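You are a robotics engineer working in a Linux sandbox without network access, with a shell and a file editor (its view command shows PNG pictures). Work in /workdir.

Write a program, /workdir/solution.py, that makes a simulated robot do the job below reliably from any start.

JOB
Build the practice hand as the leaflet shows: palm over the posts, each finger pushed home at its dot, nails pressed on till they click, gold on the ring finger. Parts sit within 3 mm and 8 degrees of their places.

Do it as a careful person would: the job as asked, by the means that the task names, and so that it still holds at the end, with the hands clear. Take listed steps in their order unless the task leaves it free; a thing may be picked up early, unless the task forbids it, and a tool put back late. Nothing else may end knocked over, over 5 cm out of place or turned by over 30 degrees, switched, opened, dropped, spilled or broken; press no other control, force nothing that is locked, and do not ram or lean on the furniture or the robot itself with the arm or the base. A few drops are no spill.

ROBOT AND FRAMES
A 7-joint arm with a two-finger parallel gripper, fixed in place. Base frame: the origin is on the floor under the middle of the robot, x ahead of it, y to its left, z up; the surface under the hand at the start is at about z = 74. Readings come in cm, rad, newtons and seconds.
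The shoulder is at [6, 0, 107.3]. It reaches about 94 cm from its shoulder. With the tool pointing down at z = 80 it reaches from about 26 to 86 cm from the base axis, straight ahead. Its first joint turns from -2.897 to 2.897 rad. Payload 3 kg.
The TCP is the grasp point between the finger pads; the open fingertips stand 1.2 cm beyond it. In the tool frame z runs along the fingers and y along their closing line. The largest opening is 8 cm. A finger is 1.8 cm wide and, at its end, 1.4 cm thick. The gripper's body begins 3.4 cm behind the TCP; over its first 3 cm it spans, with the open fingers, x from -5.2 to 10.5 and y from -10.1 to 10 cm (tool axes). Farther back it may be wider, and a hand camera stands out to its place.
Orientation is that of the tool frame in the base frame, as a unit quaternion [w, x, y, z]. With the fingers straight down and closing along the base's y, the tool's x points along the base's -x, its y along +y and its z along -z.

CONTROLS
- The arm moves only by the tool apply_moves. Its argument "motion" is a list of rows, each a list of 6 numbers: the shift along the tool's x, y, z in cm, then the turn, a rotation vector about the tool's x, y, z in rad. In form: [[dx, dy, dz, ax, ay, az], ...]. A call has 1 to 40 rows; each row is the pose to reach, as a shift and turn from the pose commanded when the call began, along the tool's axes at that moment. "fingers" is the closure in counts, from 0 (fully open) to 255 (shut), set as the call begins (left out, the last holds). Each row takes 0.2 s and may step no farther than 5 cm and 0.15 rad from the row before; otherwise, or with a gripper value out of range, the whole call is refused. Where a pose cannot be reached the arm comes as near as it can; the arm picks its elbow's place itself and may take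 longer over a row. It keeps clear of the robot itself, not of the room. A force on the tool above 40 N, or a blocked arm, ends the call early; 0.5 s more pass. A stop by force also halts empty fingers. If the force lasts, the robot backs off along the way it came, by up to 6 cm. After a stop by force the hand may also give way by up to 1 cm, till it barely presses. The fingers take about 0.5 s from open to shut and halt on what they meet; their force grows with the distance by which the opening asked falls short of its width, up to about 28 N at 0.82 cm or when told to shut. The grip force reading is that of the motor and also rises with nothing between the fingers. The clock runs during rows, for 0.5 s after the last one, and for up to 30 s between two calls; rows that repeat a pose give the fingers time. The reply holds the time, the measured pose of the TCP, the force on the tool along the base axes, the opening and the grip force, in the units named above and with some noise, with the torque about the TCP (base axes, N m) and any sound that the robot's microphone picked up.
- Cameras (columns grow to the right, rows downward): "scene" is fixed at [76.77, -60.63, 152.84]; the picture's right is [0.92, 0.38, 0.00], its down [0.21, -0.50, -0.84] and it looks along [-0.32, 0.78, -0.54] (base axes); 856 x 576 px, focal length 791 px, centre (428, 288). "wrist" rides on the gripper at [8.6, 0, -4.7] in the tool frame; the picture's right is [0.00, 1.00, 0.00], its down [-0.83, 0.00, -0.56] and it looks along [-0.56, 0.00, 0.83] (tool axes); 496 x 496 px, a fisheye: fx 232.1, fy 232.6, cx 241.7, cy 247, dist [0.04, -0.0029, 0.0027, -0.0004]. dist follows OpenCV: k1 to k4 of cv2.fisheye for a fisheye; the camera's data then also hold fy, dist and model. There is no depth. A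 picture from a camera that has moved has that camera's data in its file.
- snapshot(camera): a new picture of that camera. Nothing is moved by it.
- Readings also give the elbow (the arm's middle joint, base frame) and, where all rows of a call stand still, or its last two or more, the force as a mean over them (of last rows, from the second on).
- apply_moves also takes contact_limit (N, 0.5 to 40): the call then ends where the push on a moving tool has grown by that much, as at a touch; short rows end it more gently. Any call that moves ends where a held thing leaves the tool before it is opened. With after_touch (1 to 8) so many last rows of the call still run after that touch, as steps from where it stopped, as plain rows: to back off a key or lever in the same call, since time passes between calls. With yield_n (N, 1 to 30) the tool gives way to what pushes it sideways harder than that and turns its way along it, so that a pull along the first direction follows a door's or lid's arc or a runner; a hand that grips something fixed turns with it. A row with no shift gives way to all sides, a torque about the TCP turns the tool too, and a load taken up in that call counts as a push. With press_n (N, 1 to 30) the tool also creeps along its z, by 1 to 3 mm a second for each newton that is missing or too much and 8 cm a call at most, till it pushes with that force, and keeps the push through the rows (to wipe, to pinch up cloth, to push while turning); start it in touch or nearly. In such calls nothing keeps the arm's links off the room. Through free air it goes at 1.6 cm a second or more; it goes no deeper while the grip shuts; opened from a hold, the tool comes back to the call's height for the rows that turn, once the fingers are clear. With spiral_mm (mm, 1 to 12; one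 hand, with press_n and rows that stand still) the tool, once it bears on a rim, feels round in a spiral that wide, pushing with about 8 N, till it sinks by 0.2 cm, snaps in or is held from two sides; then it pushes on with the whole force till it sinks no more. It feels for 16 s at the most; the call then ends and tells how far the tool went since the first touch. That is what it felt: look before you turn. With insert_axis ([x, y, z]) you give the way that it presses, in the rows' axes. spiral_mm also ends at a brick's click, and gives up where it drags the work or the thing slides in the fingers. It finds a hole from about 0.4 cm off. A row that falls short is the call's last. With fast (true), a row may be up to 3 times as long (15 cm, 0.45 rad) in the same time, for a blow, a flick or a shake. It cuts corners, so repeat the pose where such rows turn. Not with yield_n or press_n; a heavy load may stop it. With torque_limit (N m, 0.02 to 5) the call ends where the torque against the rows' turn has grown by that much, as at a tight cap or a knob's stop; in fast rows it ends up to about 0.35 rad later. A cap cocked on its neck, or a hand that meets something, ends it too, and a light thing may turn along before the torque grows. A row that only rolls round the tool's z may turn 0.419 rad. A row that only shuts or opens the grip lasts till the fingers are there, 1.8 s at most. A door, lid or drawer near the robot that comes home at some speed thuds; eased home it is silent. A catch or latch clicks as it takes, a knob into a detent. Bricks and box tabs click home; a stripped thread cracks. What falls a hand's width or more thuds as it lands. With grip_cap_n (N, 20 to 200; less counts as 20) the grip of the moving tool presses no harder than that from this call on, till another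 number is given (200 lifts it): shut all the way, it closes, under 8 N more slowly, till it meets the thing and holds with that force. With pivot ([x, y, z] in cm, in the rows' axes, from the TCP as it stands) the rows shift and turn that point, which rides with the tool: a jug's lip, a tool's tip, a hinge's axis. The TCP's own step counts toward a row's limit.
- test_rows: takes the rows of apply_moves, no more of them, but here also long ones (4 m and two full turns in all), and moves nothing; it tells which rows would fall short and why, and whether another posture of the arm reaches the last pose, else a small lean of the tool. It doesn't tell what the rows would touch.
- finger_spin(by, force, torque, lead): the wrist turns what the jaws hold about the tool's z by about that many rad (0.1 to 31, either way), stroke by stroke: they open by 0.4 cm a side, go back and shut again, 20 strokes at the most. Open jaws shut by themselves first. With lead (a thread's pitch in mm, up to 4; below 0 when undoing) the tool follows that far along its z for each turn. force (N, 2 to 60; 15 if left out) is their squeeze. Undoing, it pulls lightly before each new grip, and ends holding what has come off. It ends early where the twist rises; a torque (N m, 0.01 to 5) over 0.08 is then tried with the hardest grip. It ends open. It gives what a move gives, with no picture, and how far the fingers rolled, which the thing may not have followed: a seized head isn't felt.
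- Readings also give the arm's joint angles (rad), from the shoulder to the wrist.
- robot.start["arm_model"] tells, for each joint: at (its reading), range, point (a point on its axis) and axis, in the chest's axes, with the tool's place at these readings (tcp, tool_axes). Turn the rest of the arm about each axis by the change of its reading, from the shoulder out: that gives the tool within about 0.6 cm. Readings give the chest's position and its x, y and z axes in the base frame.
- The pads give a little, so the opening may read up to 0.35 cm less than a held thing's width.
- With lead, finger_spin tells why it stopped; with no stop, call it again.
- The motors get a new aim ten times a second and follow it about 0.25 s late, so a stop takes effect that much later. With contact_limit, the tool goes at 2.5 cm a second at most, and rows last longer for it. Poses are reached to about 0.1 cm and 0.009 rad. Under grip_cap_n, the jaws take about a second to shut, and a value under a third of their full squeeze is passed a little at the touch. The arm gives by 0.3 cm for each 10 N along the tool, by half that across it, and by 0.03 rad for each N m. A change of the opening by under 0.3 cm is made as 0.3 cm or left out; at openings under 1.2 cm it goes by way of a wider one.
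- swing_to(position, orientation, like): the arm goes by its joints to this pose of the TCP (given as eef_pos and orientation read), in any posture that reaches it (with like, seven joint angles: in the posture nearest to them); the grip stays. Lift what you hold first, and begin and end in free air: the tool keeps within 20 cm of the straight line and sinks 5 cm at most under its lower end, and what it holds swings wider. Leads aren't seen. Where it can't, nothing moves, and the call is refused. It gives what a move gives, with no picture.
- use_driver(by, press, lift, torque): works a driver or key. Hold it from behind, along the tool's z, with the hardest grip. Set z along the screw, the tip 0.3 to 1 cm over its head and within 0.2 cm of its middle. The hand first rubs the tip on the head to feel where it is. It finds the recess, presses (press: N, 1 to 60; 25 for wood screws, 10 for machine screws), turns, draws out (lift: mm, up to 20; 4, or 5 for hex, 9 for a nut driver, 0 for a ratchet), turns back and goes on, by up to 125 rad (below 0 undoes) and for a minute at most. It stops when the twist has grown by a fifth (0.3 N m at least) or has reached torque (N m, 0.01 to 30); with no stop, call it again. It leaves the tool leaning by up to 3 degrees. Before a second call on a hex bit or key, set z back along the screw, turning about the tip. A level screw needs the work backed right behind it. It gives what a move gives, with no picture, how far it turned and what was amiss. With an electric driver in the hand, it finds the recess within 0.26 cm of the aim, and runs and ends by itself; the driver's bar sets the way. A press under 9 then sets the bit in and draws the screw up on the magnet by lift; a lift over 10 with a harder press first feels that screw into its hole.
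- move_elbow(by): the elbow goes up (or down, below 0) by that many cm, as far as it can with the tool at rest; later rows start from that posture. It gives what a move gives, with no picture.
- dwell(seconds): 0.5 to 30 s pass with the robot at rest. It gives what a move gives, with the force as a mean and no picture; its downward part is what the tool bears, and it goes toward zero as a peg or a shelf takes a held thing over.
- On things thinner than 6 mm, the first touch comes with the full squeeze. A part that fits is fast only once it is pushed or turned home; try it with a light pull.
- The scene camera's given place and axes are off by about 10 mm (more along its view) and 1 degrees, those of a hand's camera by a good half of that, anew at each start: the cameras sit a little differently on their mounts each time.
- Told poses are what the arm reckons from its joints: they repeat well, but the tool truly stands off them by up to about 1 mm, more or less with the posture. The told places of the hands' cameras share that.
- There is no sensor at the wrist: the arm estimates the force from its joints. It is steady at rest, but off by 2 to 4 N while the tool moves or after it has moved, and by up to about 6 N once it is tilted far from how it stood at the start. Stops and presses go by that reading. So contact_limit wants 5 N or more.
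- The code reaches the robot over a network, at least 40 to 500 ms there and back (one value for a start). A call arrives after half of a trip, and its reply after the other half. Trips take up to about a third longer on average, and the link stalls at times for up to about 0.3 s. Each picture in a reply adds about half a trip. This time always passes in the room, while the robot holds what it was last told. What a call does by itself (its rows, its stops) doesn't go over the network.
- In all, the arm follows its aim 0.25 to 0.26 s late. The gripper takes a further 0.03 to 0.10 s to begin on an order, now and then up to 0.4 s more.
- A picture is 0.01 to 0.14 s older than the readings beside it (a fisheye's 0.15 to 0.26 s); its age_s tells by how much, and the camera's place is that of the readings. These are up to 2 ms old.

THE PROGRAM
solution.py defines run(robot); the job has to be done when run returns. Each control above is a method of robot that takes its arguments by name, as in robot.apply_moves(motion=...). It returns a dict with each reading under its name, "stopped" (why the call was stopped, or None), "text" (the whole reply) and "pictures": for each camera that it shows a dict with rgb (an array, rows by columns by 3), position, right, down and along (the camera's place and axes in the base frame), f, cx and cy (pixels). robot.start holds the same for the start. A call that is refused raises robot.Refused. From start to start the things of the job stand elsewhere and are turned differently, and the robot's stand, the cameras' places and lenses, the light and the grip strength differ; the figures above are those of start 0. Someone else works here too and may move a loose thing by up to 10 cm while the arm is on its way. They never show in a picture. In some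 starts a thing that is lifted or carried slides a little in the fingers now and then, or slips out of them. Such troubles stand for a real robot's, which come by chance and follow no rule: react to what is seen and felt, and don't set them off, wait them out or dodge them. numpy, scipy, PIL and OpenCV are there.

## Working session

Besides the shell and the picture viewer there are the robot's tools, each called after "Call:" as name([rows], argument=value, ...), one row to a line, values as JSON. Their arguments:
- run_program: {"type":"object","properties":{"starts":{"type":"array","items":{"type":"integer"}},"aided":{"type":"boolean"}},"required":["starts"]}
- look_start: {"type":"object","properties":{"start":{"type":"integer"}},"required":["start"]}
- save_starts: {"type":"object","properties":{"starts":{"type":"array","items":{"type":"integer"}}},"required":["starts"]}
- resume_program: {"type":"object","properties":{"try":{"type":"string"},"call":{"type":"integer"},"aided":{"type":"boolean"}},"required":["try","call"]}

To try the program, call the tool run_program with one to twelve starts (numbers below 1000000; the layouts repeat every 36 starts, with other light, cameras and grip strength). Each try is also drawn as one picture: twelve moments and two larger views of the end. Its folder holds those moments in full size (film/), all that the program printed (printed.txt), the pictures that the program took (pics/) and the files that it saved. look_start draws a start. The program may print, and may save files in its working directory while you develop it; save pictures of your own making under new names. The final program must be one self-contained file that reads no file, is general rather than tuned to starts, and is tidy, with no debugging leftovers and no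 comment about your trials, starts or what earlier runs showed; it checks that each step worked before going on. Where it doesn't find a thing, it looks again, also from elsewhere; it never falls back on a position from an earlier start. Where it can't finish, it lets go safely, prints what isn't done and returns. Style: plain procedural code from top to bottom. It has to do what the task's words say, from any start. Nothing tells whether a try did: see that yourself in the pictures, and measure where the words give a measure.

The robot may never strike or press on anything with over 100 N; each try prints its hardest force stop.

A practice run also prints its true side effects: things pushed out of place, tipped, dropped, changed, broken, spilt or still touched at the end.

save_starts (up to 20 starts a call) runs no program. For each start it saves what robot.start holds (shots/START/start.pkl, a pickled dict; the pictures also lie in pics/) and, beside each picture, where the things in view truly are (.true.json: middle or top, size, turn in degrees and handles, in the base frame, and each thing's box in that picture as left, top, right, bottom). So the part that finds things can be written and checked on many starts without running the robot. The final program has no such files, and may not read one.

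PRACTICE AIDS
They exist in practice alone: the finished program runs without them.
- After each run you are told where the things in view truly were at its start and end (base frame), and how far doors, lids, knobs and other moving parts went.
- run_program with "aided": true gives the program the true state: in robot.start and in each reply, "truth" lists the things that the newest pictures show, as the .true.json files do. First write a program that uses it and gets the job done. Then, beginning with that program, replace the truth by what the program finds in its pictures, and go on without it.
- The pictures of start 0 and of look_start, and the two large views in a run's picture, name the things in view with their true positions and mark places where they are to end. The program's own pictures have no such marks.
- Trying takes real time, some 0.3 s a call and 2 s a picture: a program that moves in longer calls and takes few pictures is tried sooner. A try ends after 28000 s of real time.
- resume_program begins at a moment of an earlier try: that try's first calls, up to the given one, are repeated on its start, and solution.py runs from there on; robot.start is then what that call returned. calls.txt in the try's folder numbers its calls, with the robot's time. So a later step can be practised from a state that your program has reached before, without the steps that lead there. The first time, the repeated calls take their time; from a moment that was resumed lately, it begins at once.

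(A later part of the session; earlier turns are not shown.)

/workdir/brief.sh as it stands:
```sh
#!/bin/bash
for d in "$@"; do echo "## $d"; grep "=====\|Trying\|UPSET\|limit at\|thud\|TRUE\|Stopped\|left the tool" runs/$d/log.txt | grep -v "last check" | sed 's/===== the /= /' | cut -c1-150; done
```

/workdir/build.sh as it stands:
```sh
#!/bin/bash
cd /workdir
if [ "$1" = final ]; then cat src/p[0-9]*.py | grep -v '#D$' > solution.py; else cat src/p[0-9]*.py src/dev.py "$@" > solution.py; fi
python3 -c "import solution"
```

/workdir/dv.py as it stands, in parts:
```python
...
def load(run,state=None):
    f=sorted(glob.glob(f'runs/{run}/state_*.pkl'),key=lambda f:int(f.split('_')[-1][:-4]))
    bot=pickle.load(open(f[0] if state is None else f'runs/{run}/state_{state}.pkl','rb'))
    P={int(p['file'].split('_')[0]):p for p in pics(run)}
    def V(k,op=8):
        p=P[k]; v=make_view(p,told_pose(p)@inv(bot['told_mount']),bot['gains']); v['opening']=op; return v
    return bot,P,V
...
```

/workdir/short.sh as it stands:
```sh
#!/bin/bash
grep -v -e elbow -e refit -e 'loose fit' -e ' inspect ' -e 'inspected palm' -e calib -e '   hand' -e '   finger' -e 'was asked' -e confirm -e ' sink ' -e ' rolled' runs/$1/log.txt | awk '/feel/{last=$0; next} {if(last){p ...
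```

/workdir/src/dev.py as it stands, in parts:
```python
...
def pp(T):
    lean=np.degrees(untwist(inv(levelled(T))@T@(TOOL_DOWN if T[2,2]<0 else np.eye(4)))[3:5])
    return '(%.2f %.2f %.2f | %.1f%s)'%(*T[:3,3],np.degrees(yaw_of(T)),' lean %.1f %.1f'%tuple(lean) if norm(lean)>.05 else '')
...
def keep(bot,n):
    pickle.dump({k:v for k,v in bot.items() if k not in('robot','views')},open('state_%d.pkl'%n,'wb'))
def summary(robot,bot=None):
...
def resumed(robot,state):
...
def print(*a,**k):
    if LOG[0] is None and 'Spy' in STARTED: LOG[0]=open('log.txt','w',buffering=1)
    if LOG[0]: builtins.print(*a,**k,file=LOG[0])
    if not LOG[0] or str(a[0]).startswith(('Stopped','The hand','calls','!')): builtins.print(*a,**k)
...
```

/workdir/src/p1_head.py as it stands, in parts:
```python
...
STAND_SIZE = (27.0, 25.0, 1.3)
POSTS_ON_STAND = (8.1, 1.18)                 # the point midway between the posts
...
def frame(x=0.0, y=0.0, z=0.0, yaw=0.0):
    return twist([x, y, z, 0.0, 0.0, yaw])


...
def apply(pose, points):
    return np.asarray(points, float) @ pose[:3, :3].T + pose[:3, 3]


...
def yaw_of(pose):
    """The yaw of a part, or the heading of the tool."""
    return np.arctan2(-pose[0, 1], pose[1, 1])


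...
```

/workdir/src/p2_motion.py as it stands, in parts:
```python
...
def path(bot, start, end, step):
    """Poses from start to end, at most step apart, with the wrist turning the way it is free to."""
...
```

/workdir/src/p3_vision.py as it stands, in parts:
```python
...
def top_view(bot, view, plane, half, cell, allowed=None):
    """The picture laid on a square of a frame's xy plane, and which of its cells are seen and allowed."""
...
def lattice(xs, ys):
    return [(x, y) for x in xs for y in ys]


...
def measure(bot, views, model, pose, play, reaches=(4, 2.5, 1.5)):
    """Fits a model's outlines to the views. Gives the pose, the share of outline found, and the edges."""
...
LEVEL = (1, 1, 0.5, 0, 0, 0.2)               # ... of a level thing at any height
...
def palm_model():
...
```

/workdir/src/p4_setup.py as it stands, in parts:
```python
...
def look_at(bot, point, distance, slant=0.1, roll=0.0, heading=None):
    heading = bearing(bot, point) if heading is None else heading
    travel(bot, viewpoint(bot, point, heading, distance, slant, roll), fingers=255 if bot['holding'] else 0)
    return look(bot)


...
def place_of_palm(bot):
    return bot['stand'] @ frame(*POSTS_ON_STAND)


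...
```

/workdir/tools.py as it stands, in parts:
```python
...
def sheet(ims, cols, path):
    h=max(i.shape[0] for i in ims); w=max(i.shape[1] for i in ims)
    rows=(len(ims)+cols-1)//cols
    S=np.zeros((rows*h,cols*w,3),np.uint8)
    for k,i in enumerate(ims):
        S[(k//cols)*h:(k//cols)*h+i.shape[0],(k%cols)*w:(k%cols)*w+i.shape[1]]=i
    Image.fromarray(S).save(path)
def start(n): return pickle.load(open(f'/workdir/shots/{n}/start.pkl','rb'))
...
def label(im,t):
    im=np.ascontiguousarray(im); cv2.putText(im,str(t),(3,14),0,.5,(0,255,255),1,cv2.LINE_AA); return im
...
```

```bash
cd /workdir; ./brief.sh 069_start138 | grep -v TRUE; ./short.sh 069_start138 | grep -v -e pinch -e trail -e "pin shows" -e "  hole" -e "nail on" | cut -c1-130 | head -150
```

```text
## 069_start138
= nail of the thumb finger 0 622.4
===== dropped red nail 1 16 (14.20 -13.57 0.40 | 0.2 lean 0.2 -0.1)
Trying again: dropped on purpose
   inspected red nail 1 UPSET (70.08 0.65 74.37 | 179.4) err (-1.22 -0.05 0.07 | 179.4)
   inspected red nail 1 UPSET (60.63 -17.51 74.92 | -87.3) err (-1.21 -0.01 0.02 | -179.3)
= nail of the index finger 301 1312.2
===== dropped red nail 2 317 (11.63 -10.61 0.40 | -0.2 lean 0.5 -0.0)
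Trying again: dropped on purpose
= nail of the middle finger 444 1620.3
===== dropped red nail 3 460 (15.51 -8.03 0.40 | 0.1 lean 0.0 0.1)
Trying again: dropped on purpose
= nail of the ring finger 603 1963.2
===== dropped gold nail 619 (13.63 -16.54 0.40 | -0.3 lean 0.1 0.2)
Trying again: dropped on purpose
Trying again: the jaws met something on the way down to the gold nail
Trying again: the jaws met something on the way down to the gold nail
   inspected gold nail UPSET (61.01 -17.69 74.78 | -134.5) err (-1.15 0.00 -0.12 | -179.5)
   inspected gold nail UPSET (60.74 -17.40 74.77 | -89.0) err (-1.20 -0.03 -0.13 | 180.0)
   inspected gold nail UPSET (61.14 -19.04 74.94 | -67.3) err (-1.15 0.07 0.04 | -179.3)
= nail of the little finger 841 2517.1
===== dropped red nail 4 857 (16.04 -11.95 0.40 | 0.3 lean 0.0 0.1)
Trying again: dropped on purpose
===== dropped red nail 1 16 (14.20 -13.57 0.40 | 0.2 lean 0.2 -0.1)
Trying again: dropped on purpose
   inspected red nail 1 UPSET (70.08 0.65 74.37 | 179.4) err (-1.22 -0.05 0.07 | 179.4)
   plan red nail 1 cost 1.0 own 1.0 turn 0 slide 0.0 (-0.50 -0.00 0.90 | 90.0) [True, False, False, False, Fal
   gripped red nail 1 2.57 (0.03 0.02 0.01 | 0.1 lean 0.2 -0.0)
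   set down red nail 1 (0.05 0.01 -0.08 | -0.3 lean -0.0 -0.2)
   inspected red nail 1 UPSET (60.63 -17.51 74.92 | -87.3) err (-1.21 -0.01 0.02 | -179.3)
   inspected red nail 1  (60.71 -18.92 75.10 | -64.9 lean 22.6 -13.1) err (-0.08 -0.11 0.60 | 1.1 lean 22.6 -1
      feel [0.03 0.02 0.85] [ 1.7 -1.5  3.9] [0. 0.]
   rubbed [1.4, -1.2, 3.0] None
   inspected red nail 1  (61.02 -18.68 75.10 | -71.0 lean -22.0 -14.0) err (0.02 0.01 0.60 | -1.0 lean -22.0 -
      feel [ 0.01 -0.08  0.91] [-0.8 -1.4  3.9] [0. 0.]
   rubbed [1.5, -1.9, 3.3] None
   inspected red nail 1  (60.80 -18.68 75.10 | -65.0 lean 15.5 -14.0) err (-0.12 -0.08 0.40 | 3.0 lean 15.5 -1
      feel [ 0.07 -0.02  0.89] [ 1.1 -0.7  3.7] [0. 0.]
   rubbed [1.0, -1.1, 1.8] None
   inspected red nail 1  (61.01 -18.56 75.10 | -69.1 lean -15.6 -13.9) err (-0.00 -0.01 0.60 | -0.1 lean -15.6
      feel [ 0.04 -0.11  0.88] [-0.4 -1.2  3.2] [0. 0.]
   rubbed [1.1, -1.8, 3.4] None
   inspected red nail 1  (60.85 -18.56 75.10 | -63.6 lean 15.4 -14.1) err (-0.03 -0.08 0.40 | 3.4 lean 15.4 -1
      feel [ 0.09 -0.06  0.87] [ 1.1 -1.9  3.8] [0. 0.]
   rubbed [0.2, -0.4, 3.9] None
   inspected red nail 1  (61.03 -18.35 75.10 | -68.0 lean -15.6 -13.8) err (-0.01 0.01 0.60 | -0.0 lean -15.6 
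      feel [ 0.06 -0.07  0.88] [-0.1 -1.3  4.1] [0. 0.]
   rubbed [1.1, -2.9, 4.1] None
   lifted [25.  4. 21.] [-0.1  0.6 -0.2  2.1  0.3  0.5 -0.2] None
   inspected red nail 1  (60.84 -18.34 75.10 | -64.2 lean 15.7 -13.8) err (-0.05 -0.08 0.50 | 2.8 lean 15.7 -1
      feel [ 0.09 -0.03  0.92] [ 0.8 -1.4  3.2] [0. 0.]
   rubbed [0.3, -1.5, 4.2] None
   inspected red nail 1  (60.98 -18.19 75.10 | -67.2 lean -15.6 -13.9) err (-0.08 -0.03 0.60 | -0.2 lean -15.6
      feel [ 0.01 -0.07  0.9 ] [-0.5 -1.8  4.9] [0. 0.]
   rubbed [1.3, -1.5, 3.3] None
   inspected red nail 1  (60.83 -18.21 75.10 | -62.3 lean 15.6 -13.8) err (-0.04 0.00 0.40 | 3.7 lean 15.6 -13
      feel [-0.05 -0.03  0.89] [ 0.2 -1.7  3.9] [0. 0.]
   rubbed [0.7, -2.7, 2.2] None
   inspected red nail 1  (60.86 -18.08 75.10 | -65.7 lean -0.0 -14.0) err (-0.10 -0.03 0.60 | 2.3 lean -0.0 -1
   plan red nail 1 cost 0.0 own 0.0 turn 0 slide 0.0 (-0.20 0.00 1.03 | -0.0) [True]
   gripped red nail 1 1.22 (0.04 -0.01 0.03 | 0.4 lean -0.1 0.2)
   in hand red nail 1 0.84 (0.00 -0.01 -0.01 | 0.0)
      feel [ 0.1  -0.08  0.19] [ 1.5 -0.9  3.2] [0. 0.]
   pin 0 0 (-0.02 -0.13 0.19 | -0.5 lean -0.1 -0.4)
      feel [0.04 0.01 1.36] [-0.3 -0.7 20.4] [-0.24 -0.02]
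      #293 {} [58.72, 6.22, 78.18] F [-1.6, -1.6, 23.5] w 0.0 None snap
      feel [ 0.04 -0.02  1.44] [-2.7 -0.8 24.5] [-0.27 -0.04]
TRUE palm (0.13 0.02 0.00 | 1.0)
TRUE ring (0.06 -0.14 0.00 | -0.5) nail (10.05 -10.09 0.10 | 64.5)
TRUE middle (0.10 -0.14 0.00 | -0.5) nail (8.61 -8.43 0.10 | 49.5)
TRUE little (0.12 -0.06 0.00 | 0.0) nail (10.92 -11.13 0.10 | 80.0)
TRUE index (0.14 -0.20 0.00 | -0.5) nail (5.45 -6.22 0.10 | 34.5)
TRUE thumb (0.03 -0.26 0.00 | -0.5) nail (-0.00 -0.19 0.10 | -2.5)
calls 301 pics 70 sim 1312.2 real 621
===== the nail of the index finger 301 1312.2
   inspected red nail 2  (61.01 -23.65 76.07 | 1.6) err (-0.09 0.03 0.07 | -0.4)
   plan red nail 2 cost 0.4 own 0.0 turn 0 slide 0.0 (-0.20 0.00 1.03 | -0.0) [True]
   gripped red nail 2 1.24 (0.09 0.05 0.06 | -0.1 lean -0.3 0.2)
===== dropped red nail 2 317 (11.63 -10.61 0.40 | -0.2 lean 0.5 -0.0)
Trying again: dropped on purpose
   inspected red nail 2  (70.91 4.38 75.80 | 2.6 lean -0.1 -14.0) err (-0.09 -0.04 0.50 | -0.4 lean -0.1 -14.0
   plan red nail 2 cost 0.0 own 0.0 turn 0 slide 0.0 (-0.50 0.00 0.90 | -0.0) [True, False, False, False, Fals
   gripped red nail 2 1.26 (0.00 -0.04 -0.03 | 0.0 lean -0.1 -0.0)
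   set down red nail 2 (0.03 0.06 -0.16 | 0.2 lean -0.2 0.0)
   inspected red nail 2  (60.55 -17.49 75.10 | -85.8 lean 15.5 -14.0) err (-0.01 -0.07 0.50 | 2.2 lean 15.5 -1
      feel [ 0.04 -0.08  0.89] [ 0.2 -1.4  3.5] [0. 0.]
   rubbed [1.2, -2.5, 2.7] None
   inspected red nail 2  (60.79 -17.51 75.10 | -89.5 lean -22.3 -13.4) err (0.01 -0.03 0.60 | -1.5 lean -22.3 
      feel [-0.07 -0.04  0.9 ] [-1.  -1.4  4.3] [0. 0.]
   rubbed [1.1, -0.6, 3.3] None
   inspected red nail 2  (60.60 -17.48 75.10 | -87.6 lean 0.0 -14.0) err (-0.02 -0.03 0.40 | -0.6 lean 0.0 -14
   plan red nail 2 cost 0.0 own 0.0 turn 0 slide 0.0 (-0.20 0.00 1.03 | -0.0) [True]
   gripped red nail 2 1.24 (-0.06 0.02 0.02 | -0.2 lean 0.2 -0.0)
   in hand red nail 2 0.6 (-0.00 0.01 0.01 | -0.0)
      feel [-0.06  0.06  0.16] [-1.3  0.4  5.1] [0. 0.]
   pin 0 0 (-0.02 0.09 0.16 | 0.1 lean 0.2 0.2)
   gripped red nail 2 1.24 (-0.03 0.03 -0.03 | -0.1 lean -0.0 0.2)
      feel [ 0.01 -0.01  1.52] [ 0.1 -0.5 11.2] [-0.12 -0.05]
      #436 {} [51.14, 9.42, 78.21] F [0.5, -0.2, 14.7] w 0.0 None snap
      feel [0.01 0.02 1.55] [-0.1  0.1 15.3] [-0.12 -0.05]
TRUE palm (0.12 -0.08 0.00 | 1.0)
TRUE ring (0.07 -0.24 0.00 | -0.5) nail (2.36 -7.62 0.10 | 32.5)
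TRUE middle (0.08 -0.24 0.00 | -0.5) nail (1.82 -4.05 0.10 | 17.5)
TRUE little (0.16 -0.15 0.00 | 0.0) nail (2.85 -10.81 0.10 | 48.0)
TRUE index (0.01 -0.25 0.00 | 0.5) nail (0.03 -0.24 0.10 | 2.5)
TRUE thumb (-0.06 -0.31 0.00 | 0.5) nail (-0.09 -0.23 0.10 | -1.5)
calls 444 pics 103 sim 1620.3 real 872
===== the nail of the middle finger 444 1620.3
   inspected red nail 3  (64.63 -23.58 76.07 | 1.3) err (-0.07 0.00 0.07 | -0.7)
   plan red nail 3 cost 0.0 own 0.0 turn 0 slide 0.0 (-0.20 0.00 1.03 | -0.0) [True]
   gripped red nail 3 1.22 (0.05 -0.02 -0.03 | -0.1 lean 0.2 0.1)
===== dropped red nail 3 460 (15.51 -8.03 0.40 | 0.1 lean 0.0 0.1)
Trying again: dropped on purpose
   inspected red nail 3  (74.81 7.21 74.50 | 1.1 lean 0.3 -14.0) err (-0.09 -0.00 0.40 | -0.9 lean 0.3 -14.0)
   plan red nail 3 cost 0.0 own 0.0 turn 0 slide 0.0 (-0.50 0.00 0.90 | -0.0) [True, False, False, False, Fals
   gripped red nail 3 1.27 (-0.08 -0.08 -0.04 | 0.2)
   set down red nail 3 (0.07 0.04 -0.08 | -0.3)
   lifted [23.  4. 22.] [-0.   0.6 -0.2  2.1  0.3  0.5  1.1] None
   inspected red nail 3  (60.67 -17.59 75.10 | -83.5 lean 22.0 -14.0) err (-0.01 -0.04 0.50 | 5.5 lean 22.0 -1
      feel [ 0.07 -0.07  0.89] [ 0.9 -1.5  4. ] [0. 0.]
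   rubbed [-0.5, -2.6, 3.1] None
   inspected red nail 3  (60.90 -17.47 75.10 | -89.4 lean -15.9 -13.5) err (-0.03 -0.02 0.60 | -1.4 lean -15.9
      feel [-0.04 -0.03  0.92] [ 0.  -0.6  4.2] [0. 0.]
   rubbed [1.4, -1.0, 3.9] None
   inspected red nail 3  (60.70 -17.42 75.10 | -84.8 lean 22.1 -13.8) err (-0.08 -0.03 0.50 | 2.2 lean 22.1 -1
      feel [ 0.02 -0.08  0.9 ] [ 0.8 -1.9  4.2] [0. 0.]
   rubbed [-0.4, -2.3, 3.9] None
   inspected red nail 3  (60.88 -17.41 75.10 | -87.4 lean -0.1 -14.0) err (0.01 -0.03 0.50 | 1.6 lean -0.1 -14
   plan red nail 3 cost 0.0 own 0.0 turn 0 slide 0.0 (-0.20 0.00 1.03 | -0.0) [True]
   gripped red nail 3 1.21 (-0.01 -0.04 0.04 | -0.0 lean 0.0 0.1)
   in hand red nail 3 0.6 (0.00 -0.00 -0.00 | -0.0)
      feel [ 0.04 -0.05  0.27] [-0.7 -4.1  7.1] [0. 0.]
   pin 0 0 (0.03 -0.06 0.27 | -0.3 lean -0.1 0.2)
      feel [0.01 0.   1.42] [-0.6  0.2 16.8] [-0.17 -0.  ]
      #595 {} [48.71, 12.63, 78.22] F [-1.9, 1.1, 21.3] w 0.0 None snap
      feel [0.01 0.01 1.51] [-2.1  0.3 22. ] [-0.18 -0.  ]
TRUE palm (0.02 -0.18 0.00 | 1.0)
TRUE ring (0.07 -0.24 0.00 | -1.5) nail (-0.23 -4.58 0.10 | 15.5)
TRUE middle (0.04 -0.44 0.00 | 0.5) nail (0.11 -0.45 0.10 | 0.5)
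TRUE little (0.10 -0.28 0.00 | 0.0) nail (-0.45 -8.57 0.10 | 31.0)
TRUE index (0.01 -0.25 0.00 | -0.5) nail (0.03 -0.25 0.10 | 1.5)
TRUE thumb (-0.11 -0.22 0.00 | -0.5) nail (-0.09 -0.23 0.10 | -1.5)
calls 603 pics 140 sim 1963.2 real 1163
===== the nail of the ring finger 603 1963.2
   inspected gold nail  (68.38 -23.34 76.09 | 1.8) err (-0.02 0.04 0.09 | -0.2)
   plan gold nail cost 1.0 own 0.0 turn 0 slide 0.0 (-0.20 0.00 1.03 | -0.0) [True]
   gripped gold nail 1.24 (0.06 -0.01 0.03 | 0.1 lean -0.1 0.1)
===== dropped gold nail 619 (13.63 -16.54 0.40 | -0.3 lean 0.1 0.2)
Trying again: dropped on purpose
   inspected gold nail  (72.92 -3.45 74.50 | -21.3 lean 22.3 -13.5) err (-0.03 -0.05 0.60 | -0.3 lean 22.3 -13
   plan gold nail cost 0.0 own 0.0 turn 0 slide 0.0 (-0.50 0.00 0.90 | -0.0) [True, False, False, False, False
Trying again: the jaws met something on the way down to the gold nail
   inspected gold nail  (72.91 -3.47 74.50 | -21.9 lean 22.4 -13.4) err (-0.03 -0.07 0.60 | -0.9 lean 22.4 -13
   plan gold nail cost 2.5 own 2.5 turn 0 slide 0.0 (-0.50 -0.00 0.90 | 75.0) [True, False, False, False, Fals
Trying again: the jaws met something on the way down to the gold nail
   inspected gold nail  (72.90 -3.45 74.50 | -21.4 lean 22.3 -13.6) err (-0.05 -0.06 0.60 | -0.4 lean 22.3 -13
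   plan gold nail cost 7.5 own 2.7 turn 0 slide 0.0 (-1.40 0.00 0.90 | -0.0) [True, False, False, False, False
   gripped gold nail 0.28 (0.00 0.05 -0.08 | 0.0 lean -0.2 0.1)
   set down gold nail (-0.03 0.02 -0.19 | 0.4 lean -0.1 0.2)
   inspected gold nail UPSET (61.01 -17.69 74.78 | -134.5) err (-1.15 0.00 -0.12 | -179.5)
   plan gold nail cost 0.0 own 0.0 turn 0 slide 0.0 (-0.50 -0.00 0.90 | 180.0) [True, False, False, False, Fal
   gripped gold nail 1.24 (-0.02 -0.08 -0.20 | -0.2 lean 0.2 -0.1)
   set down gold nail (-0.03 -0.04 -0.28 | -0.3 lean 0.2 -0.0)
   inspected gold nail UPSET (60.74 -17.40 74.77 | -89.0) err (-1.20 -0.03 -0.13 | 180.0)
   inspected gold nail UPSET (61.14 -19.04 74.94 | -67.3) err (-1.15 0.07 0.04 | -179.3)
   lifted [23.  3. 23.] [ 0.2  0.6 -0.5  2.2 -1.3  0.3 -0.9] None
   inspected gold nail  (59.77 -16.01 75.10 | 114.3 lean 0.0 -14.0) err (-0.02 0.10 0.40 | 0.3 lean 0.0 -14.0)
   plan gold nail cost 0.0 own 0.0 turn 0 slide 0.0 (-0.20 0.00 1.03 | -0.0) [True]
   gripped gold nail 1.24 (0.03 -0.00 -0.04 | -0.3 lean -0.1 -0.2)
   in hand gold nail 0.72 (0.00 0.01 -0.10 | 0.0)
      feel [ 0.03 -0.    0.15] [-1.4  0.5  2.6] [0. 0.]
   pin 0 0 (0.03 0.00 0.15 | 0.2 lean 0.1 0.0)
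   gripped gold nail 1.22 (-0.03 -0.03 -0.02 | -0.2 lean 0.0 0.1)
```

```bash
cd /workdir && cp -r src src_v69; ls runs/062_start138 runs/069_start138 | head -60; grep TRUE runs/069_start138/log.txt | tail -6; grep -l TRUE runs/*/log.txt | wc -l; grep "posts\|   hand" runs/062_start138/log.txt | cut -c1-70
```

```text
runs/062_start138:
calls.txt
film
film.png
log.txt
pics
printed.txt
solution.py
state_112.pkl
state_131.pkl
state_150.pkl
state_169.pkl
state_186.pkl
state_203.pkl
state_220.pkl
state_237.pkl
state_254.pkl
state_355.pkl
state_409.pkl
state_44.pkl
state_466.pkl
state_555.pkl
state_614.pkl
state_618.pkl
state_622.pkl
state_626.pkl
state_630.pkl
state_72.pkl
state_92.pkl

runs/069_start138:
calls.txt
film
film.png
log.txt
pics
printed.txt
solution.py
state_0.pkl
state_16.pkl
state_301.pkl
state_317.pkl
state_444.pkl
state_460.pkl
state_603.pkl
state_619.pkl
state_841.pkl
state_857.pkl
TRUE palm (0.02 -0.08 0.00 | 1.0)
TRUE ring (0.06 -0.14 0.00 | -0.5) nail (0.13 -0.13 0.10 | -2.5)
TRUE middle (0.08 -0.24 0.00 | 1.5) nail (0.13 -0.35 0.10 | 0.5)
TRUE little (-0.03 -0.22 0.00 | 1.0) nail (-0.00 -0.24 0.10 | -1.0)
TRUE index (0.05 -0.16 0.00 | -0.5) nail (0.07 -0.15 0.10 | 2.5)
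TRUE thumb (-0.02 -0.17 0.00 | 0.5) nail (-0.00 -0.18 0.10 | -1.5)
14
posts 0.66 0.76 (67.05 16.03 75.30 | 2.9) 
   hand 0.62 0.99 (67.02 16.00 75.27 | 2.6) 
   hand 0.92 0.97 (67.03 15.99 75.29 | 2.6) 
   hand 0.74 0.96 (67.02 16.00 75.27 | 2.7) 
   hand 0.46 0.92 (67.07 16.01 75.22 | 2.8) 
   hand 0.47 0.83 (67.06 15.98 75.20 | 2.7) 
   hand 0.39 0.92 (67.04 16.02 75.26 | 2.8) 
   hand 0.45 0.81 (67.11 16.02 75.26 | 3.2) 
   hand 0.73 0.92 (67.15 16.00 75.23 | 3.2) 
   hand 0.54 0.91 (67.13 16.01 75.23 | 3.4) 
   hand 0.34 0.8 (67.11 16.02 75.27 | 3.5) 
   hand 0.66 0.88 (67.13 16.00 75.25 | 3.5) 
   hand 0.92 0.97 (67.11 16.03 75.24 | 3.4) 
   hand 0.63 0.93 (67.13 16.03 75.25 | 3.5) 
   hand 0.64 0.98 (67.10 16.06 75.27 | 3.4) 
   hand 0.66 0.97 (67.12 16.06 75.28 | 3.2) 
   hand 0.67 0.98 (67.13 16.09 75.24 | 3.1) 
   hand 0.5 0.97 (67.10 16.06 75.27 | 3.1) 
   hand 0.52 0.99 (67.12 16.07 75.26 | 3.1) 
   hand 0.58 0.93 (67.12 16.04 75.26 | 3.2) 
   hand 0.87 0.98 (67.12 16.03 75.25 | 3.2) 
   hand 0.87 0.99 (67.13 16.06 75.23 | 3.3) 
   hand 0.42 0.91 (67.13 16.04 75.25 | 3.3) 
   hand 0.65 0.95 (67.15 16.04 75.20 | 3.3) 
   hand 0.6 0.93 (67.13 16.05 75.24 | 3.4) 
   hand 0.36 0.81 (67.15 16.06 75.22 | 3.4) 
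   hand 0.26 0.99 (67.13 16.04 75.25 | 3.3) 
   hand 0.34 0.99 (67.12 16.03 75.28 | 3.2) 
   hand 0.51 0.89 (67.16 16.03 75.24 | 3.3) 
   hand 0.24 0.85 (67.13 16.04 75.28 | 3.4) 
   hand 0.22 0.84 (67.15 16.03 75.24 | 3.4) 
   hand 0.5 0.98 (67.15 16.03 75.27 | 3.1) 
   hand 0.74 0.98 (67.14 16.03 75.24 | 3.3) 
   hand 0.5 0.92 (67.14 16.02 75.25 | 3.3) 
   hand 0.31 0.98 (67.17 16.03 75.23 | 3.4) 
   hand 0.2 0.83 (67.16 16.02 75.22 | 3.4) 
```

```bash
cd /workdir && for f in runs/062*/log.txt runs/051*/log.txt; do echo "$f $(grep '^posts' $f | tail -1 | cut -d'(' -f2)  first $(grep '   hand' $f | head -1 | cut -d'(' -f2) last $(grep '   hand' $f | tail -3 | head -1| cut -d'(' -f2)"; done
```

```text
runs/062_start132/log.txt 46.87 48.15 75.30 | 45.9)   first 46.89 48.15 75.27 | 46.0)  last 47.01 48.20 75.29 | 46.6) 
runs/062_start133/log.txt 60.35 51.16 75.30 | 38.3)   first 60.36 51.14 75.31 | 38.3)  last 60.43 51.23 75.27 | 36.5) 
runs/062_start134/log.txt 52.27 46.36 75.30 | 49.8)   first 52.28 46.32 75.27 | 49.9)  last 52.36 46.45 75.27 | 49.8) 
runs/062_start135/log.txt 59.66 0.50 75.30 | 3.1)   first 59.64 0.42 75.30 | 2.9)  last 59.80 0.50 75.26 | 3.1) 
runs/062_start136/log.txt 49.07 49.99 75.30 | 46.9)   first 49.06 49.98 75.24 | 47.1)  last 49.15 50.09 75.25 | 47.0) 
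runs/062_start137/log.txt 62.11 56.02 75.30 | 51.8)   first 62.10 55.99 75.31 | 51.4)  last 62.25 56.10 75.26 | 52.0) 
runs/062_start138/log.txt 67.05 16.03 75.30 | 2.9)   first 67.02 16.00 75.27 | 2.6)  last 67.14 16.02 75.25 | 3.3) 
runs/062_start139/log.txt 40.87 54.24 75.30 | 41.0)   first 40.88 54.19 75.27 | 40.7)  last 40.97 54.36 75.21 | 42.2) 
runs/062_start140/log.txt 47.48 42.90 75.30 | 53.3)   first 47.51 42.89 75.31 | 53.4)  last 47.55 43.02 75.22 | 54.0) 
runs/062_start141/log.txt 72.52 14.81 75.30 | 1.8)   first 72.42 14.77 75.42 | 1.6)  last 72.66 14.87 75.29 | 1.7) 
runs/062_start142/log.txt 40.91 55.49 75.30 | 41.6)   first 40.90 55.37 75.26 | 41.4)  last 40.97 55.55 75.23 | 42.0) 
runs/062_start143/log.txt 47.45 62.55 75.30 | 44.9)   first 47.46 62.50 75.40 | 45.0)  last 47.48 62.64 75.33 | 45.3) 
runs/051_start111/log.txt 56.13 50.83 75.30 | 44.7)   first 56.11 50.85 75.29 | 44.7)  last 56.19 50.96 75.29 | 44.7) 
runs/051_start112/log.txt 43.56 43.67 75.30 | 45.2)   first 43.53 43.62 75.25 | 45.3)  last 43.57 43.78 75.26 | 45.7) 
runs/051_start113/log.txt 48.83 64.71 75.30 | 42.9)   first 48.92 64.74 75.31 | 42.8)  last 48.92 64.90 75.31 | 43.0) 
runs/051_start114/log.txt 43.19 46.79 75.30 | 50.1)   first 43.24 46.74 75.27 | 50.0)  last 43.34 46.87 75.27 | 50.2) 
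runs/051_start115/log.txt 50.77 55.96 75.30 | 48.0)   first 50.71 55.94 75.29 | 48.1)  last 50.89 56.05 75.31 | 47.9) 
runs/051_start117/log.txt 61.14 53.52 75.30 | 47.0)   first 61.09 53.54 75.32 | 46.9)  last 61.24 53.69 75.30 | 46.9) 
runs/051_start120/log.txt 51.24 51.07 75.30 | 45.0)   first 51.21 51.09 75.32 | 45.2)  last 51.33 51.26 75.27 | 45.0) 
runs/051_start124/log.txt 57.34 59.15 75.30 | 43.3)   first 57.41 59.21 75.23 | 43.5)  last 57.42 59.21 75.21 | 43.5) 
runs/051_start126/log.txt 50.91 58.84 75.30 | 39.8)   first 50.94 58.81 75.27 | 39.9)  last 51.00 58.94 75.27 | 40.4) 
runs/051_start127/log.txt 50.32 54.83 75.30 | 46.9)   first 50.31 54.85 75.29 | 46.8)  last 50.39 55.00 75.24 | 46.8) 
runs/051_start130/log.txt 42.83 51.12 75.30 | 44.5)   first 42.82 51.12 75.27 | 44.6)  last 42.87 51.27 75.30 | 44.8) 
runs/051_start131/log.txt 37.84 60.55 75.30 | 46.8)   first 37.76 60.49 75.36 | 45.9)  last 37.79 60.52 75.33 | 46.1) 
```

```bash
cd /workdir && grep -l TRUE runs/*/log.txt | tr '\n' ' '; for s in 133 139; do grep "=====\|   hand\|pushed\|snap\|gripped" runs/062_start$s/log.txt | sed 's/.*hand.*| /  yaw /' | cut -c1-60 | tr '\n' ' ' | sed 's/=====/\n/g'; echo; done
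cat > tmp/t11.py <<'EOF'
import sys; sys.path.insert(0,'.')
from dv import *
ims=[]
for d in sorted(glob.glob('runs/062*')+glob.glob('runs/051*')):
    run=os.path.basename(d); bot,P,V=load(run); ks=sorted(P); v=V(ks[2])
    c,seen=top_view(bot,v,bot['stand'],18,.19)
    ims.append(label(np.uint8(np.clip(c*seen[...,None]*1.3,0,255)).copy(),run[9:]))
sheet(ims,6,'tmp/b2.png')
EOF
python3 tmp/t11.py
```

```text
runs/015_start36/log.txt runs/015_start37/log.txt runs/015_start47/log.txt runs/015_start56/log.txt runs/015_start61/log.txt runs/015_start65/log.txt runs/027_start37/log.txt runs/028_start37/log.txt runs/029_start24/log.txt runs/029_start36/log.txt runs/029_start56/log.txt runs/029_start61/log.txt runs/035_start24/log.txt runs/069_start138/log.txt 
 the palm 26 53.6    gripped palm 5.18 (-0.02 0.06 -0.02 | -0.2 lean -0.1 0.3) 
 laying out the thumb finger 53 106.7    gripped thumb 1.73 (-0.03 0.03 -0.01 | 0.1 lean 0.1 0.1)   yaw 38.3)  
 laying out the index finger 73 148.4    gripped index 1.5 (0.02 0.04 0.02 | 0.1 lean -0.2 0.1)   yaw 38.4)  
 laying out the middle finger 93 187.3    gripped middle 1.5 (0.01 -0.01 0.00 | -0.1 lean -0.1 -0.2   yaw 38.4)  
 laying out the ring finger 112 223.4    gripped ring 1.47 (-0.04 -0.02 0.00 | -0.0 lean 0.4 -0.2)   yaw 38.5)  
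 laying out the little finger 131 259.6    gripped little 1.38 (-0.05 0.05 -0.06 | -0.2 lean 0.3 -0.   yaw 38.5)  
 the ring finger 149 293.9   yaw 38.5)     gripped ring 1.44 (0.03 0.04 0.02 | 0.1 lean 0.2 -0.2)    pushed ring 0.08 (0.08 -0.01 -0.01 | -0.1 lean -0.1 -0.1)   yaw 38.3)  
 the middle finger 166 323.6   yaw 38.3)     gripped middle 1.47 (-0.02 -0.04 0.05 | -0.0 lean 0.0 -0.    pushed middle 0.13 (0.02 0.01 -0.02 | 0.0 lean 0.1 -0.0)    yaw 38.1)  
 the little finger 183 353.9   yaw 38.1)     gripped little 1.34 (-0.00 0.01 -0.00 | -0.0 lean -0.2 -0    pushed little 0.19 (-0.05 0.05 -0.03 | 0.2 lean -0.2 0.3)   yaw 38.0)  
 the index finger 200 384.0   yaw 38.0)     gripped index 1.47 (0.02 -0.05 -0.01 | -0.2 lean -0.1 0.1    pushed index 0.11 (0.03 -0.01 -0.03 | 0.0 lean 0.0 0.3) [   yaw 38.1)  
 the thumb finger 217 414.6   yaw 38.0)     gripped thumb 1.66 (-0.03 -0.04 -0.02 | -0.2 lean 0.1 -0.    pushed thumb 0.08 (0.07 0.04 0.02 | 0.0) [0.1, -4.7, -0.4   yaw 37.7)  
 the nail of the thumb finger 234 444.8   yaw 37.7)     gripped red nail 1 1.22 (-0.04 0.00 -0.01 | 0.0 lean 0.2    yaw 37.7)        #286 {} [58.98, 38.36, 78.14] F [-2.1, -0.1, 17.8] w 0   yaw 37.7)  
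 the nail of the index finger 292 532.8   yaw 37.8)     gripped red nail 2 1.22 (-0.01 0.01 -0.01 | -0.1 lean 0.2   yaw 36.6)     gripped red nail 2 1.22 (-0.00 0.00 0.06 | -0.2 lean 0.1    yaw 36.6)        #354 {} [50.67, 37.0, 78.16] F [-0.7, -0.1, 16.9] w 0.   yaw 36.7)  
 the nail of the middle finger 360 636.2   yaw 36.7)     gripped red nail 3 1.25 (-0.05 0.01 -0.02 | -0.0 lean 0.0   yaw 36.7)        #411 {} [46.72, 38.6, 78.14] F [-1.3, 0.4, 17.7] w 0.0   yaw 36.7)  
 the nail of the ring finger 417 723.0   yaw 36.7)     gripped gold nail 1.28 (-0.04 0.04 0.03 | -0.1 lean -0.0    yaw 36.8)     gripped gold nail 1.25 (-0.04 -0.02 0.04 | -0.3 lean -0.0   yaw 36.8)        #482 {} [45.1, 42.46, 78.16] F [-2.7, -2.2, 21.7] w 0.   yaw 36.7)  
 the nail of the little finger 488 829.5   yaw 36.7)     gripped red nail 4 1.31 (-0.02 0.01 0.02 | 0.2 lean 0.2 0   yaw 36.5)     gripped red nail 4 1.25 (0.03 -0.02 -0.01 | 0.2 lean -0.3   yaw 36.6)        #558 {} [45.49, 46.92, 77.96] F [-0.7, 0.6, 20.6] w 0.   yaw 36.5)  
 the last check of the thumb finger 564 956.5   yaw 36.4)     gripped red nail 1 1.25 (-0.01 0.01 -0.16 | -0.1 lean 0.2   yaw 36.4)  
 the last check of the index finger 580 984.1   yaw 36.6)  
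 the last check of the middle finger 584 991.8   yaw 36.5)  
 the last check of the ring finger 588 998.9   yaw 36.6)  
 the last check of the little finger 592 1006.0   yaw 36.6)  

 the palm 26 61.3    gripped palm 5.18 (-0.00 -0.04 -0.02 | 0.0 lean -0.0 0.1) 
 laying out the thumb finger 53 122.5    gripped thumb 1.73 (-0.00 -0.01 -0.00 | 0.1 lean 0.0 -0.1   yaw 40.7)  
 laying out the index finger 73 169.9    gripped index 1.5 (-0.00 0.02 -0.07 | 0.3 lean -0.0 0.1)   yaw 40.8)  
 laying out the middle finger 93 213.4    gripped middle 1.5 (-0.02 0.03 0.03 | 0.1 lean -0.0 -0.3)   yaw 40.9)  
 laying out the ring finger 112 255.1    gripped ring 1.47 (0.02 -0.00 -0.01 | 0.1 lean 0.2 -0.0)   yaw 40.9)  
 laying out the little finger 131 298.3    gripped little 1.38 (0.00 -0.02 0.02 | 0.1 lean 0.1 0.0)   yaw 40.9)  
 the ring finger 150 339.7   yaw 40.9)     gripped ring 1.44 (-0.03 0.05 0.02 | 0.1 lean 0.1 -0.2)    pushed ring 0.06 (0.09 0.03 0.01 | -0.0 lean -0.1 -0.1) [   yaw 41.0)  
 the middle finger 167 374.5   yaw 41.0)     gripped middle 1.47 (-0.06 0.04 0.03 | -0.1 lean -0.2 -0.    pushed middle 0.15 (-0.00 -0.01 0.04 | -0.1 lean 0.2 -0.1   yaw 41.8)  
 the little finger 184 409.2   yaw 41.8)     gripped little 1.34 (0.01 0.01 -0.02 | 0.3 lean -0.1 -0.0    pushed little 0.14 (0.01 -0.03 -0.01 | -0.1 lean 0.1 -0.0   yaw 42.1)  
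 the index finger 201 443.6   yaw 42.0)     gripped index 1.44 (0.01 0.00 -0.02 | -0.1 lean 0.1 0.1)    pushed index 0.13 (0.02 -0.06 0.01 | -0.1 lean 0.1 0.1) [   yaw 42.3)  
 the thumb finger 218 478.8   yaw 42.2)     gripped thumb 1.63 (-0.02 -0.01 -0.05 | -0.2 lean -0.0 0.    pushed thumb 0.12 (0.03 -0.04 0.00 | 0.3 lean 0.0 0.2) [-   yaw 42.0)  
 the nail of the thumb finger 235 513.8   yaw 42.1)     gripped red nail 1 1.22 (0.00 -0.03 -0.00 | 0.1 lean 0.1    yaw 42.1)        #284 {} [40.36, 41.49, 78.16] F [-0.5, -2.1, 16.6] w 0   yaw 42.0)  
 the nail of the index finger 290 610.3   yaw 42.2)     gripped red nail 2 1.22 (0.04 -0.01 -0.04 | 0.1 lean -0.0   yaw 42.2)        #342 {} [32.6, 39.24, 78.12] F [-3.3, -1.9, 26.8] w 0.   yaw 42.1)  
 the nail of the middle finger 348 711.6   yaw 42.2)     gripped red nail 3 1.22 (-0.03 0.04 0.01 | -0.1 lean 0.1    yaw 42.2)        #397 {} [28.63, 40.26, 78.16] F [0.0, -1.6, 20.1] w 0.   yaw 42.2)  
 the nail of the ring finger 403 810.0   yaw 42.3)     gripped gold nail 1.22 (-0.02 0.02 0.03 | 0.2)   yaw 42.2)        #453 {} [26.45, 44.18, 78.18] F [0.6, -2.2, 21.9] w 0.   yaw 42.2)  
 the nail of the little finger 459 909.6   yaw 42.2)     gripped red nail 4 1.22 (0.04 0.02 0.03 | -0.1 lean -0.1    yaw 42.0)        #511 {} [26.54, 48.5, 78.15] F [-2.4, -1.7, 25.7] w 0.   yaw 42.1)  
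 the last check of the thumb finger 517 1014.9   yaw 42.0)  
 the last check of the index finger 521 1025.4   yaw 42.1)  
 the last check of the middle finger 525 1034.3   yaw 42.2)  
 the last check of the ring finger 529 1042.7   yaw 42.2)  
 the last check of the little finger 533 1050.9   yaw 42.1)  
```

View /workdir/tmp/b2.png

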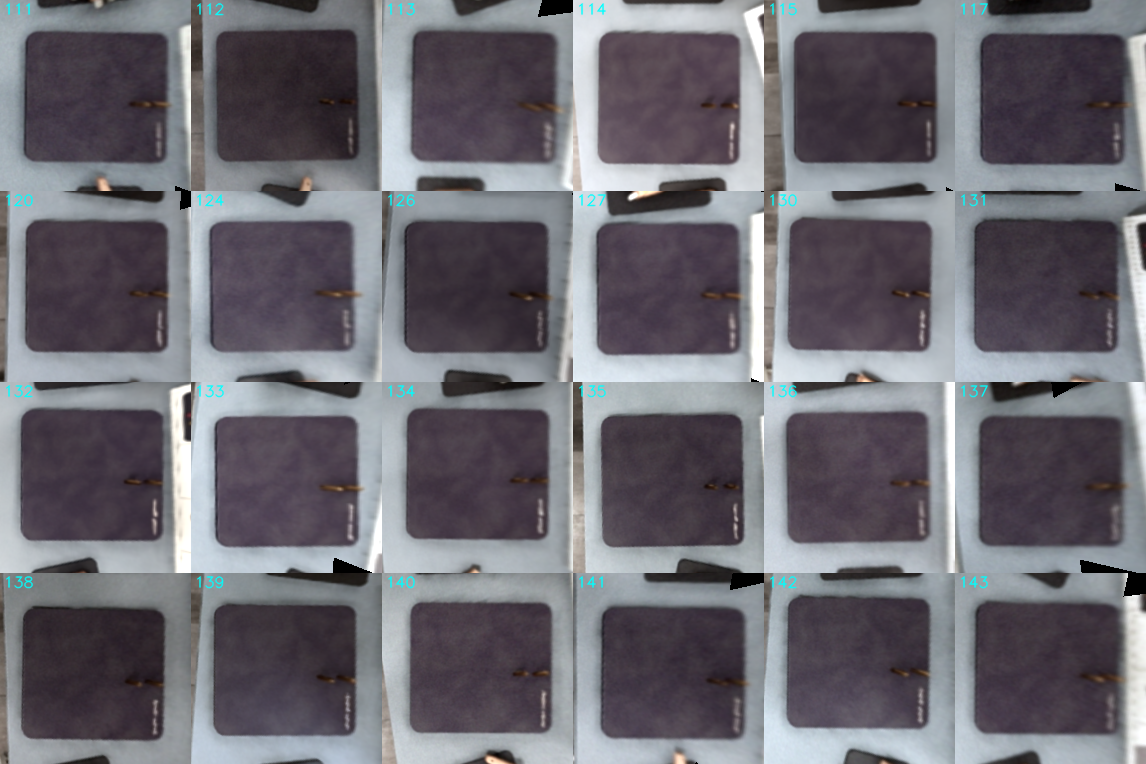

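```bash
cd /workdir && cat > tmp/t12.py <<'EOF'
import sys,re; sys.path.insert(0,'.')
from dv import *
def sm():
    x,y=STAND_SIZE[0]/2,STAND_SIZE[1]/2
    box=np.array([(a,b,z) for a,b in lattice((-x,x),(-y,y)) for z in (-0.2,0.2-STAND_SIZE[2])])
    return dict(centre=(0,0,0),patches=[dict(kind='hole',points=box,whole=False,keep=lambda p,eye:np.abs(p[:,:2]).min(1)<10)])
E=[]
for d in sorted(glob.glob('runs/062*')+glob.glob('runs/051*')):
    run=os.path.basename(d); 
    f=sorted(glob.glob(f'runs/{run}/state_*.pkl'),key=lambda f:int(f.split('_')[-1][:-4]))
    bot,P,V=load(run,int(f[1].split('_')[-1][:-4])); ks=sorted(P); v=V(ks[2])
    pose,share,_=measure(bot,[v],sm(),bot['stand'],LEVEL,(6,4,2.5,1.5))
    print(run,round(share,2),pp(inv(place_of_palm(bot))@pose@frame(*POSTS_ON_STAND)))
for run in '015_start36 015_start37 015_start47 015_start56 015_start61 015_start65 029_start24 029_start36 029_start56 029_start61 035_start24 069_start138'.split():
    f=sorted(glob.glob(f'runs/{run}/state_*.pkl'),key=lambda f:int(f.split('_')[-1][:-4]))
    if not f: continue
    bot,P,V=load(run,int(f[-1].split('_')[-1][:-4])); v=V(sorted(P)[-1])
    pose,share,ed=measure(bot,[v],sm(),bot['stand'],LEVEL,(6,4,2.5,1.5))
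    pm,sh2,_=measure(bot,[v],palm_model(),bot['parts']['palm'],LEVEL)
    pl=pose@frame(*POSTS_ON_STAND)
    print(run,round(share,2),ed and ed[0]['sought'],pp(inv(place_of_palm(bot))@pl),'palm',round(sh2,2),pp(inv(pl)@pm),'known',pp(inv(pl)@bot['parts']['palm']),[l.strip() for l in open(f'runs/{run}/log.txt') if 'TRUE palm' in l][-1])
EOF
./build.sh; python3 tmp/t12.py
```

```text
051_start111 1.0 (0.02 -0.04 -0.14 | 0.5)
051_start112 1.0 (-0.08 0.13 -0.11 | 0.1)
051_start113 1.0 (0.08 0.04 0.12 | -0.2)
051_start114 0.87 (-0.13 -0.08 0.06 | 0.3)
051_start115 0.31 (4.47 -2.04 -2.03 | -9.0)
051_start117 0.93 (0.03 0.05 -0.03 | 0.2)
051_start120 0.94 (-0.15 -0.01 0.00 | -0.5)
051_start124 1.0 (0.11 -0.05 -0.08 | 0.2)
051_start126 1.0 (0.02 -0.15 0.09 | 0.1)
051_start127 0.94 (-0.02 -0.04 0.04 | -0.5)
051_start130 0.98 (-0.11 0.17 0.02 | -0.1)
051_start131 0.9 (-0.08 -0.05 0.25 | -0.1)
062_start132 0.93 (-0.04 -0.19 0.02 | -0.1)
062_start133 1.0 (-0.06 0.04 -0.14 | -0.1)
062_start134 1.0 (0.01 0.07 -0.10 | 0.1)
062_start135 0.32 (-0.15 -0.71 0.14 | -3.0)
062_start136 1.0 (0.01 -0.14 -0.13 | -0.2)
062_start137 1.0 (0.10 -0.02 -0.17 | -0.1)
062_start138 0.96 (-0.17 -0.22 0.14 | 0.0)
062_start139 1.0 (-0.08 -0.06 -0.05 | 0.3)
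062_start140 1.0 (0.03 -0.03 -0.07 | 0.3)
062_start141 0.55 (0.12 -0.21 0.40 | -1.2)
062_start142 0.94 (-0.11 -0.22 -0.00 | -0.1)
062_start143 0.76 (-0.04 -0.03 0.18 | -0.1)Traceback (most recent call last):
  File "/workdir/tmp/t12.py", line 17, in <module>
    bot,P,V=load(run,int(f[-1].split('_')[-1][:-4])); v=V(sorted(P)[-1])
                                                          ~~~~~~~~~^^^^
IndexError: list index out of range
```

```bash
cd /workdir && sed -i "s/^for d in sorted(glob.glob('runs\/062\*')+glob.glob('runs\/051\*')):/for d in []:/; s/    if not f: continue/    if not f or not glob.glob(f'runs\/{run}\/pics\/*.png'): continue/" tmp/t12.py && python3 tmp/t12.py; df -h . | tail -1; du -sh runs
```

```text
069_start138 0.98 465 (-0.08 -0.00 0.04 | -0.7) palm 0.97 (0.06 -0.00 -0.09 | 1.3) known (0.10 0.01 -0.05 | 0.8) TRUE palm (0.02 -0.08 0.00 | 1.0)
/dev/vda        252G  4.7G   77G   6% /
3.0G	runs
```

```bash
cd /workdir && cat > src/exp33.py <<'EOF'
def run(robot):
    import glob
    for f in STATES:
        if norm(np.array(pickle.load(open(f,'rb'))['reply']['eef_pos'])-robot.start['eef_pos'])<1: break
    robot,bot=resumed(robot,f); keep(bot,0)
    for x,dist,slant,roll,turn in [(0,24,.1,0,0),(0,24,.3,0,0),(0,20,.3,0,0),(0,24,.3,.25,0),(0,24,.3,-.25,0),(0,24,.3,0,1.57),(0,24,.3,0,-1.5),(0,24,.3,0,3.1),(5,14,.2,.3,0),(5,14,.2,-.3,0),(6,12,.1,0,0)]:
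        p=apply(bot['stand'],(x,0,2 if x else 0))
        try: look_at(bot,p,dist,slant,roll,yaw_of(bot['stand'])+turn)
        except Trouble as t: print('!',t,turn)
    summary(robot,bot)
STATES=['/workdir/runs/062_start133/state_592.pkl','/workdir/runs/062_start139/state_235.pkl']
EOF
./build.sh src/exp33.py
```

```text
(no output)
```

Call:
resume_program(try="062_start133", call=592, aided=true)

```text
start 133: the program ran to its end; ended at 1060 s after 27 calls; force stops 0; side effects: none; picture: runs/070_start133/film.png
truly, at the start (base frame, cm): practice stand middle [54.7, 45.2, 76.2], turned -52.0 degrees; practice palm middle [75.8, 29.0, 75.9], turned -38.0 degrees; practice ring finger middle [30.5, 74.4, 75.4], turned -25.0 degrees; practice thumb middle [34.5, 72.2, 75.4], turned -32.0 degrees; practice middle finger middle [38.2, 70.2, 75.4], turned -28.0 degrees; practice little finger middle [41.8, 68.3, 75.4], turned -23.0 degrees; practice index finger middle [45.8, 65.2, 75.4], turned -4.0 degrees; practice nail middle [78.9, 16.8, 76.0], turned -38.0 degrees; practice nail middle [81.1, 19.6, 76.0], turned -38.0 degrees; practice nail middle [83.4, 22.5, 76.0], turned -38.0 degrees; practice nail middle [85.6, 25.3, 76.0], turned -38.0 degrees; practice nail middle [87.8, 28.2, 76.0], turned -38.0 degrees; finger board middle [38.2, 70.2, 74.3], turned -28.0 degrees
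truly, at the end (base frame, cm): practice stand middle [54.8, 45.2, 76.2], turned -52.0 degrees; practice palm middle [57.4, 47.4, 76.7], turned -53.0 degrees; practice ring finger middle [47.8, 43.9, 76.1], turned -61.0 degrees; practice thumb middle [58.5, 40.3, 76.1], turned 5.0 degrees; practice middle finger middle [49.2, 40.9, 76.1], turned -46.0 degrees; practice little finger middle [47.6, 47.4, 76.1], turned -76.0 degrees; practice index finger middle [52.1, 39.4, 76.1], turned -31.0 degrees; practice nail middle [58.7, 38.0, 76.6], turned 3.0 degrees; practice nail middle [50.4, 36.6, 76.6], turned -33.0 degrees; practice nail middle [46.4, 38.2, 76.6], turned -48.0 degrees; practice nail middle [44.7, 42.3, 76.6], turned -64.0 degrees; practice nail middle [45.0, 46.8, 76.6], turned -79.0 degrees; practice hand leaflet middle [76.8, 64.7, 87.3], turned -39.0 degrees; palm board middle [77.9, 27.5, 75.0], turned -38.0 degrees; finger board middle [38.2, 70.2, 74.3], turned -28.0 degrees
calls 27 pics 12 sim 1060.2 real 40
```

Call:
resume_program(try="062_start139", call=235, aided=true)

```text
start 139: the program ran to its end; ended at 577 s after 27 calls; force stops 0; side effects: none; picture: runs/071_start139/film.png
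truly, at the start (base frame, cm): practice stand middle [35.5, 48.0, 76.2], turned -49.0 degrees; practice palm middle [57.6, 33.9, 75.9], turned -42.0 degrees; practice ring finger middle [13.0, 79.2, 75.4], turned -52.0 degrees; practice thumb middle [15.7, 75.4, 75.4], turned -59.0 degrees; practice middle finger middle [18.1, 72.0, 75.4], turned -55.0 degrees; practice little finger middle [20.4, 68.7, 75.4], turned -50.0 degrees; practice index finger middle [23.1, 64.9, 75.4], turned -57.0 degrees; practice nail middle [59.8, 21.5, 76.0], turned -42.0 degrees; practice nail middle [62.2, 24.2, 76.0], turned -42.0 degrees; practice nail middle [64.6, 26.9, 76.0], turned -42.0 degrees; practice nail middle [67.0, 29.5, 76.0], turned -42.0 degrees; practice nail middle [69.4, 32.2, 76.0], turned -42.0 degrees; finger board middle [18.0, 72.0, 74.3], turned -55.0 degrees
truly, at the end (base frame, cm): practice stand middle [35.6, 48.1, 76.2], turned -49.0 degrees; practice palm middle [38.2, 50.3, 76.7], turned -48.0 degrees; practice ring finger middle [29.0, 45.8, 76.1], turned -56.0 degrees; practice thumb middle [40.1, 43.3, 76.1], turned 12.0 degrees; practice middle finger middle [30.6, 43.0, 76.1], turned -43.0 degrees; practice little finger middle [28.6, 49.2, 76.1], turned -71.0 degrees; practice index finger middle [33.8, 41.7, 76.1], turned -25.0 degrees; practice nail middle [59.8, 21.5, 76.0], turned -42.0 degrees; practice nail middle [62.2, 24.2, 76.0], turned -42.0 degrees; practice nail middle [64.6, 26.9, 76.0], turned -42.0 degrees; practice nail middle [67.0, 29.5, 76.0], turned -42.0 degrees; practice nail middle [69.4, 32.2, 76.0], turned -42.0 degrees; practice hand leaflet middle [58.1, 67.9, 87.3], turned -50.0 degrees; finger board middle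 [18.0, 72.0, 74.3], turned -55.0 degrees; palm board middle [59.6, 32.1, 75.0], turned -42.0 degrees
calls 27 pics 12 sim 576.0 real 43
```

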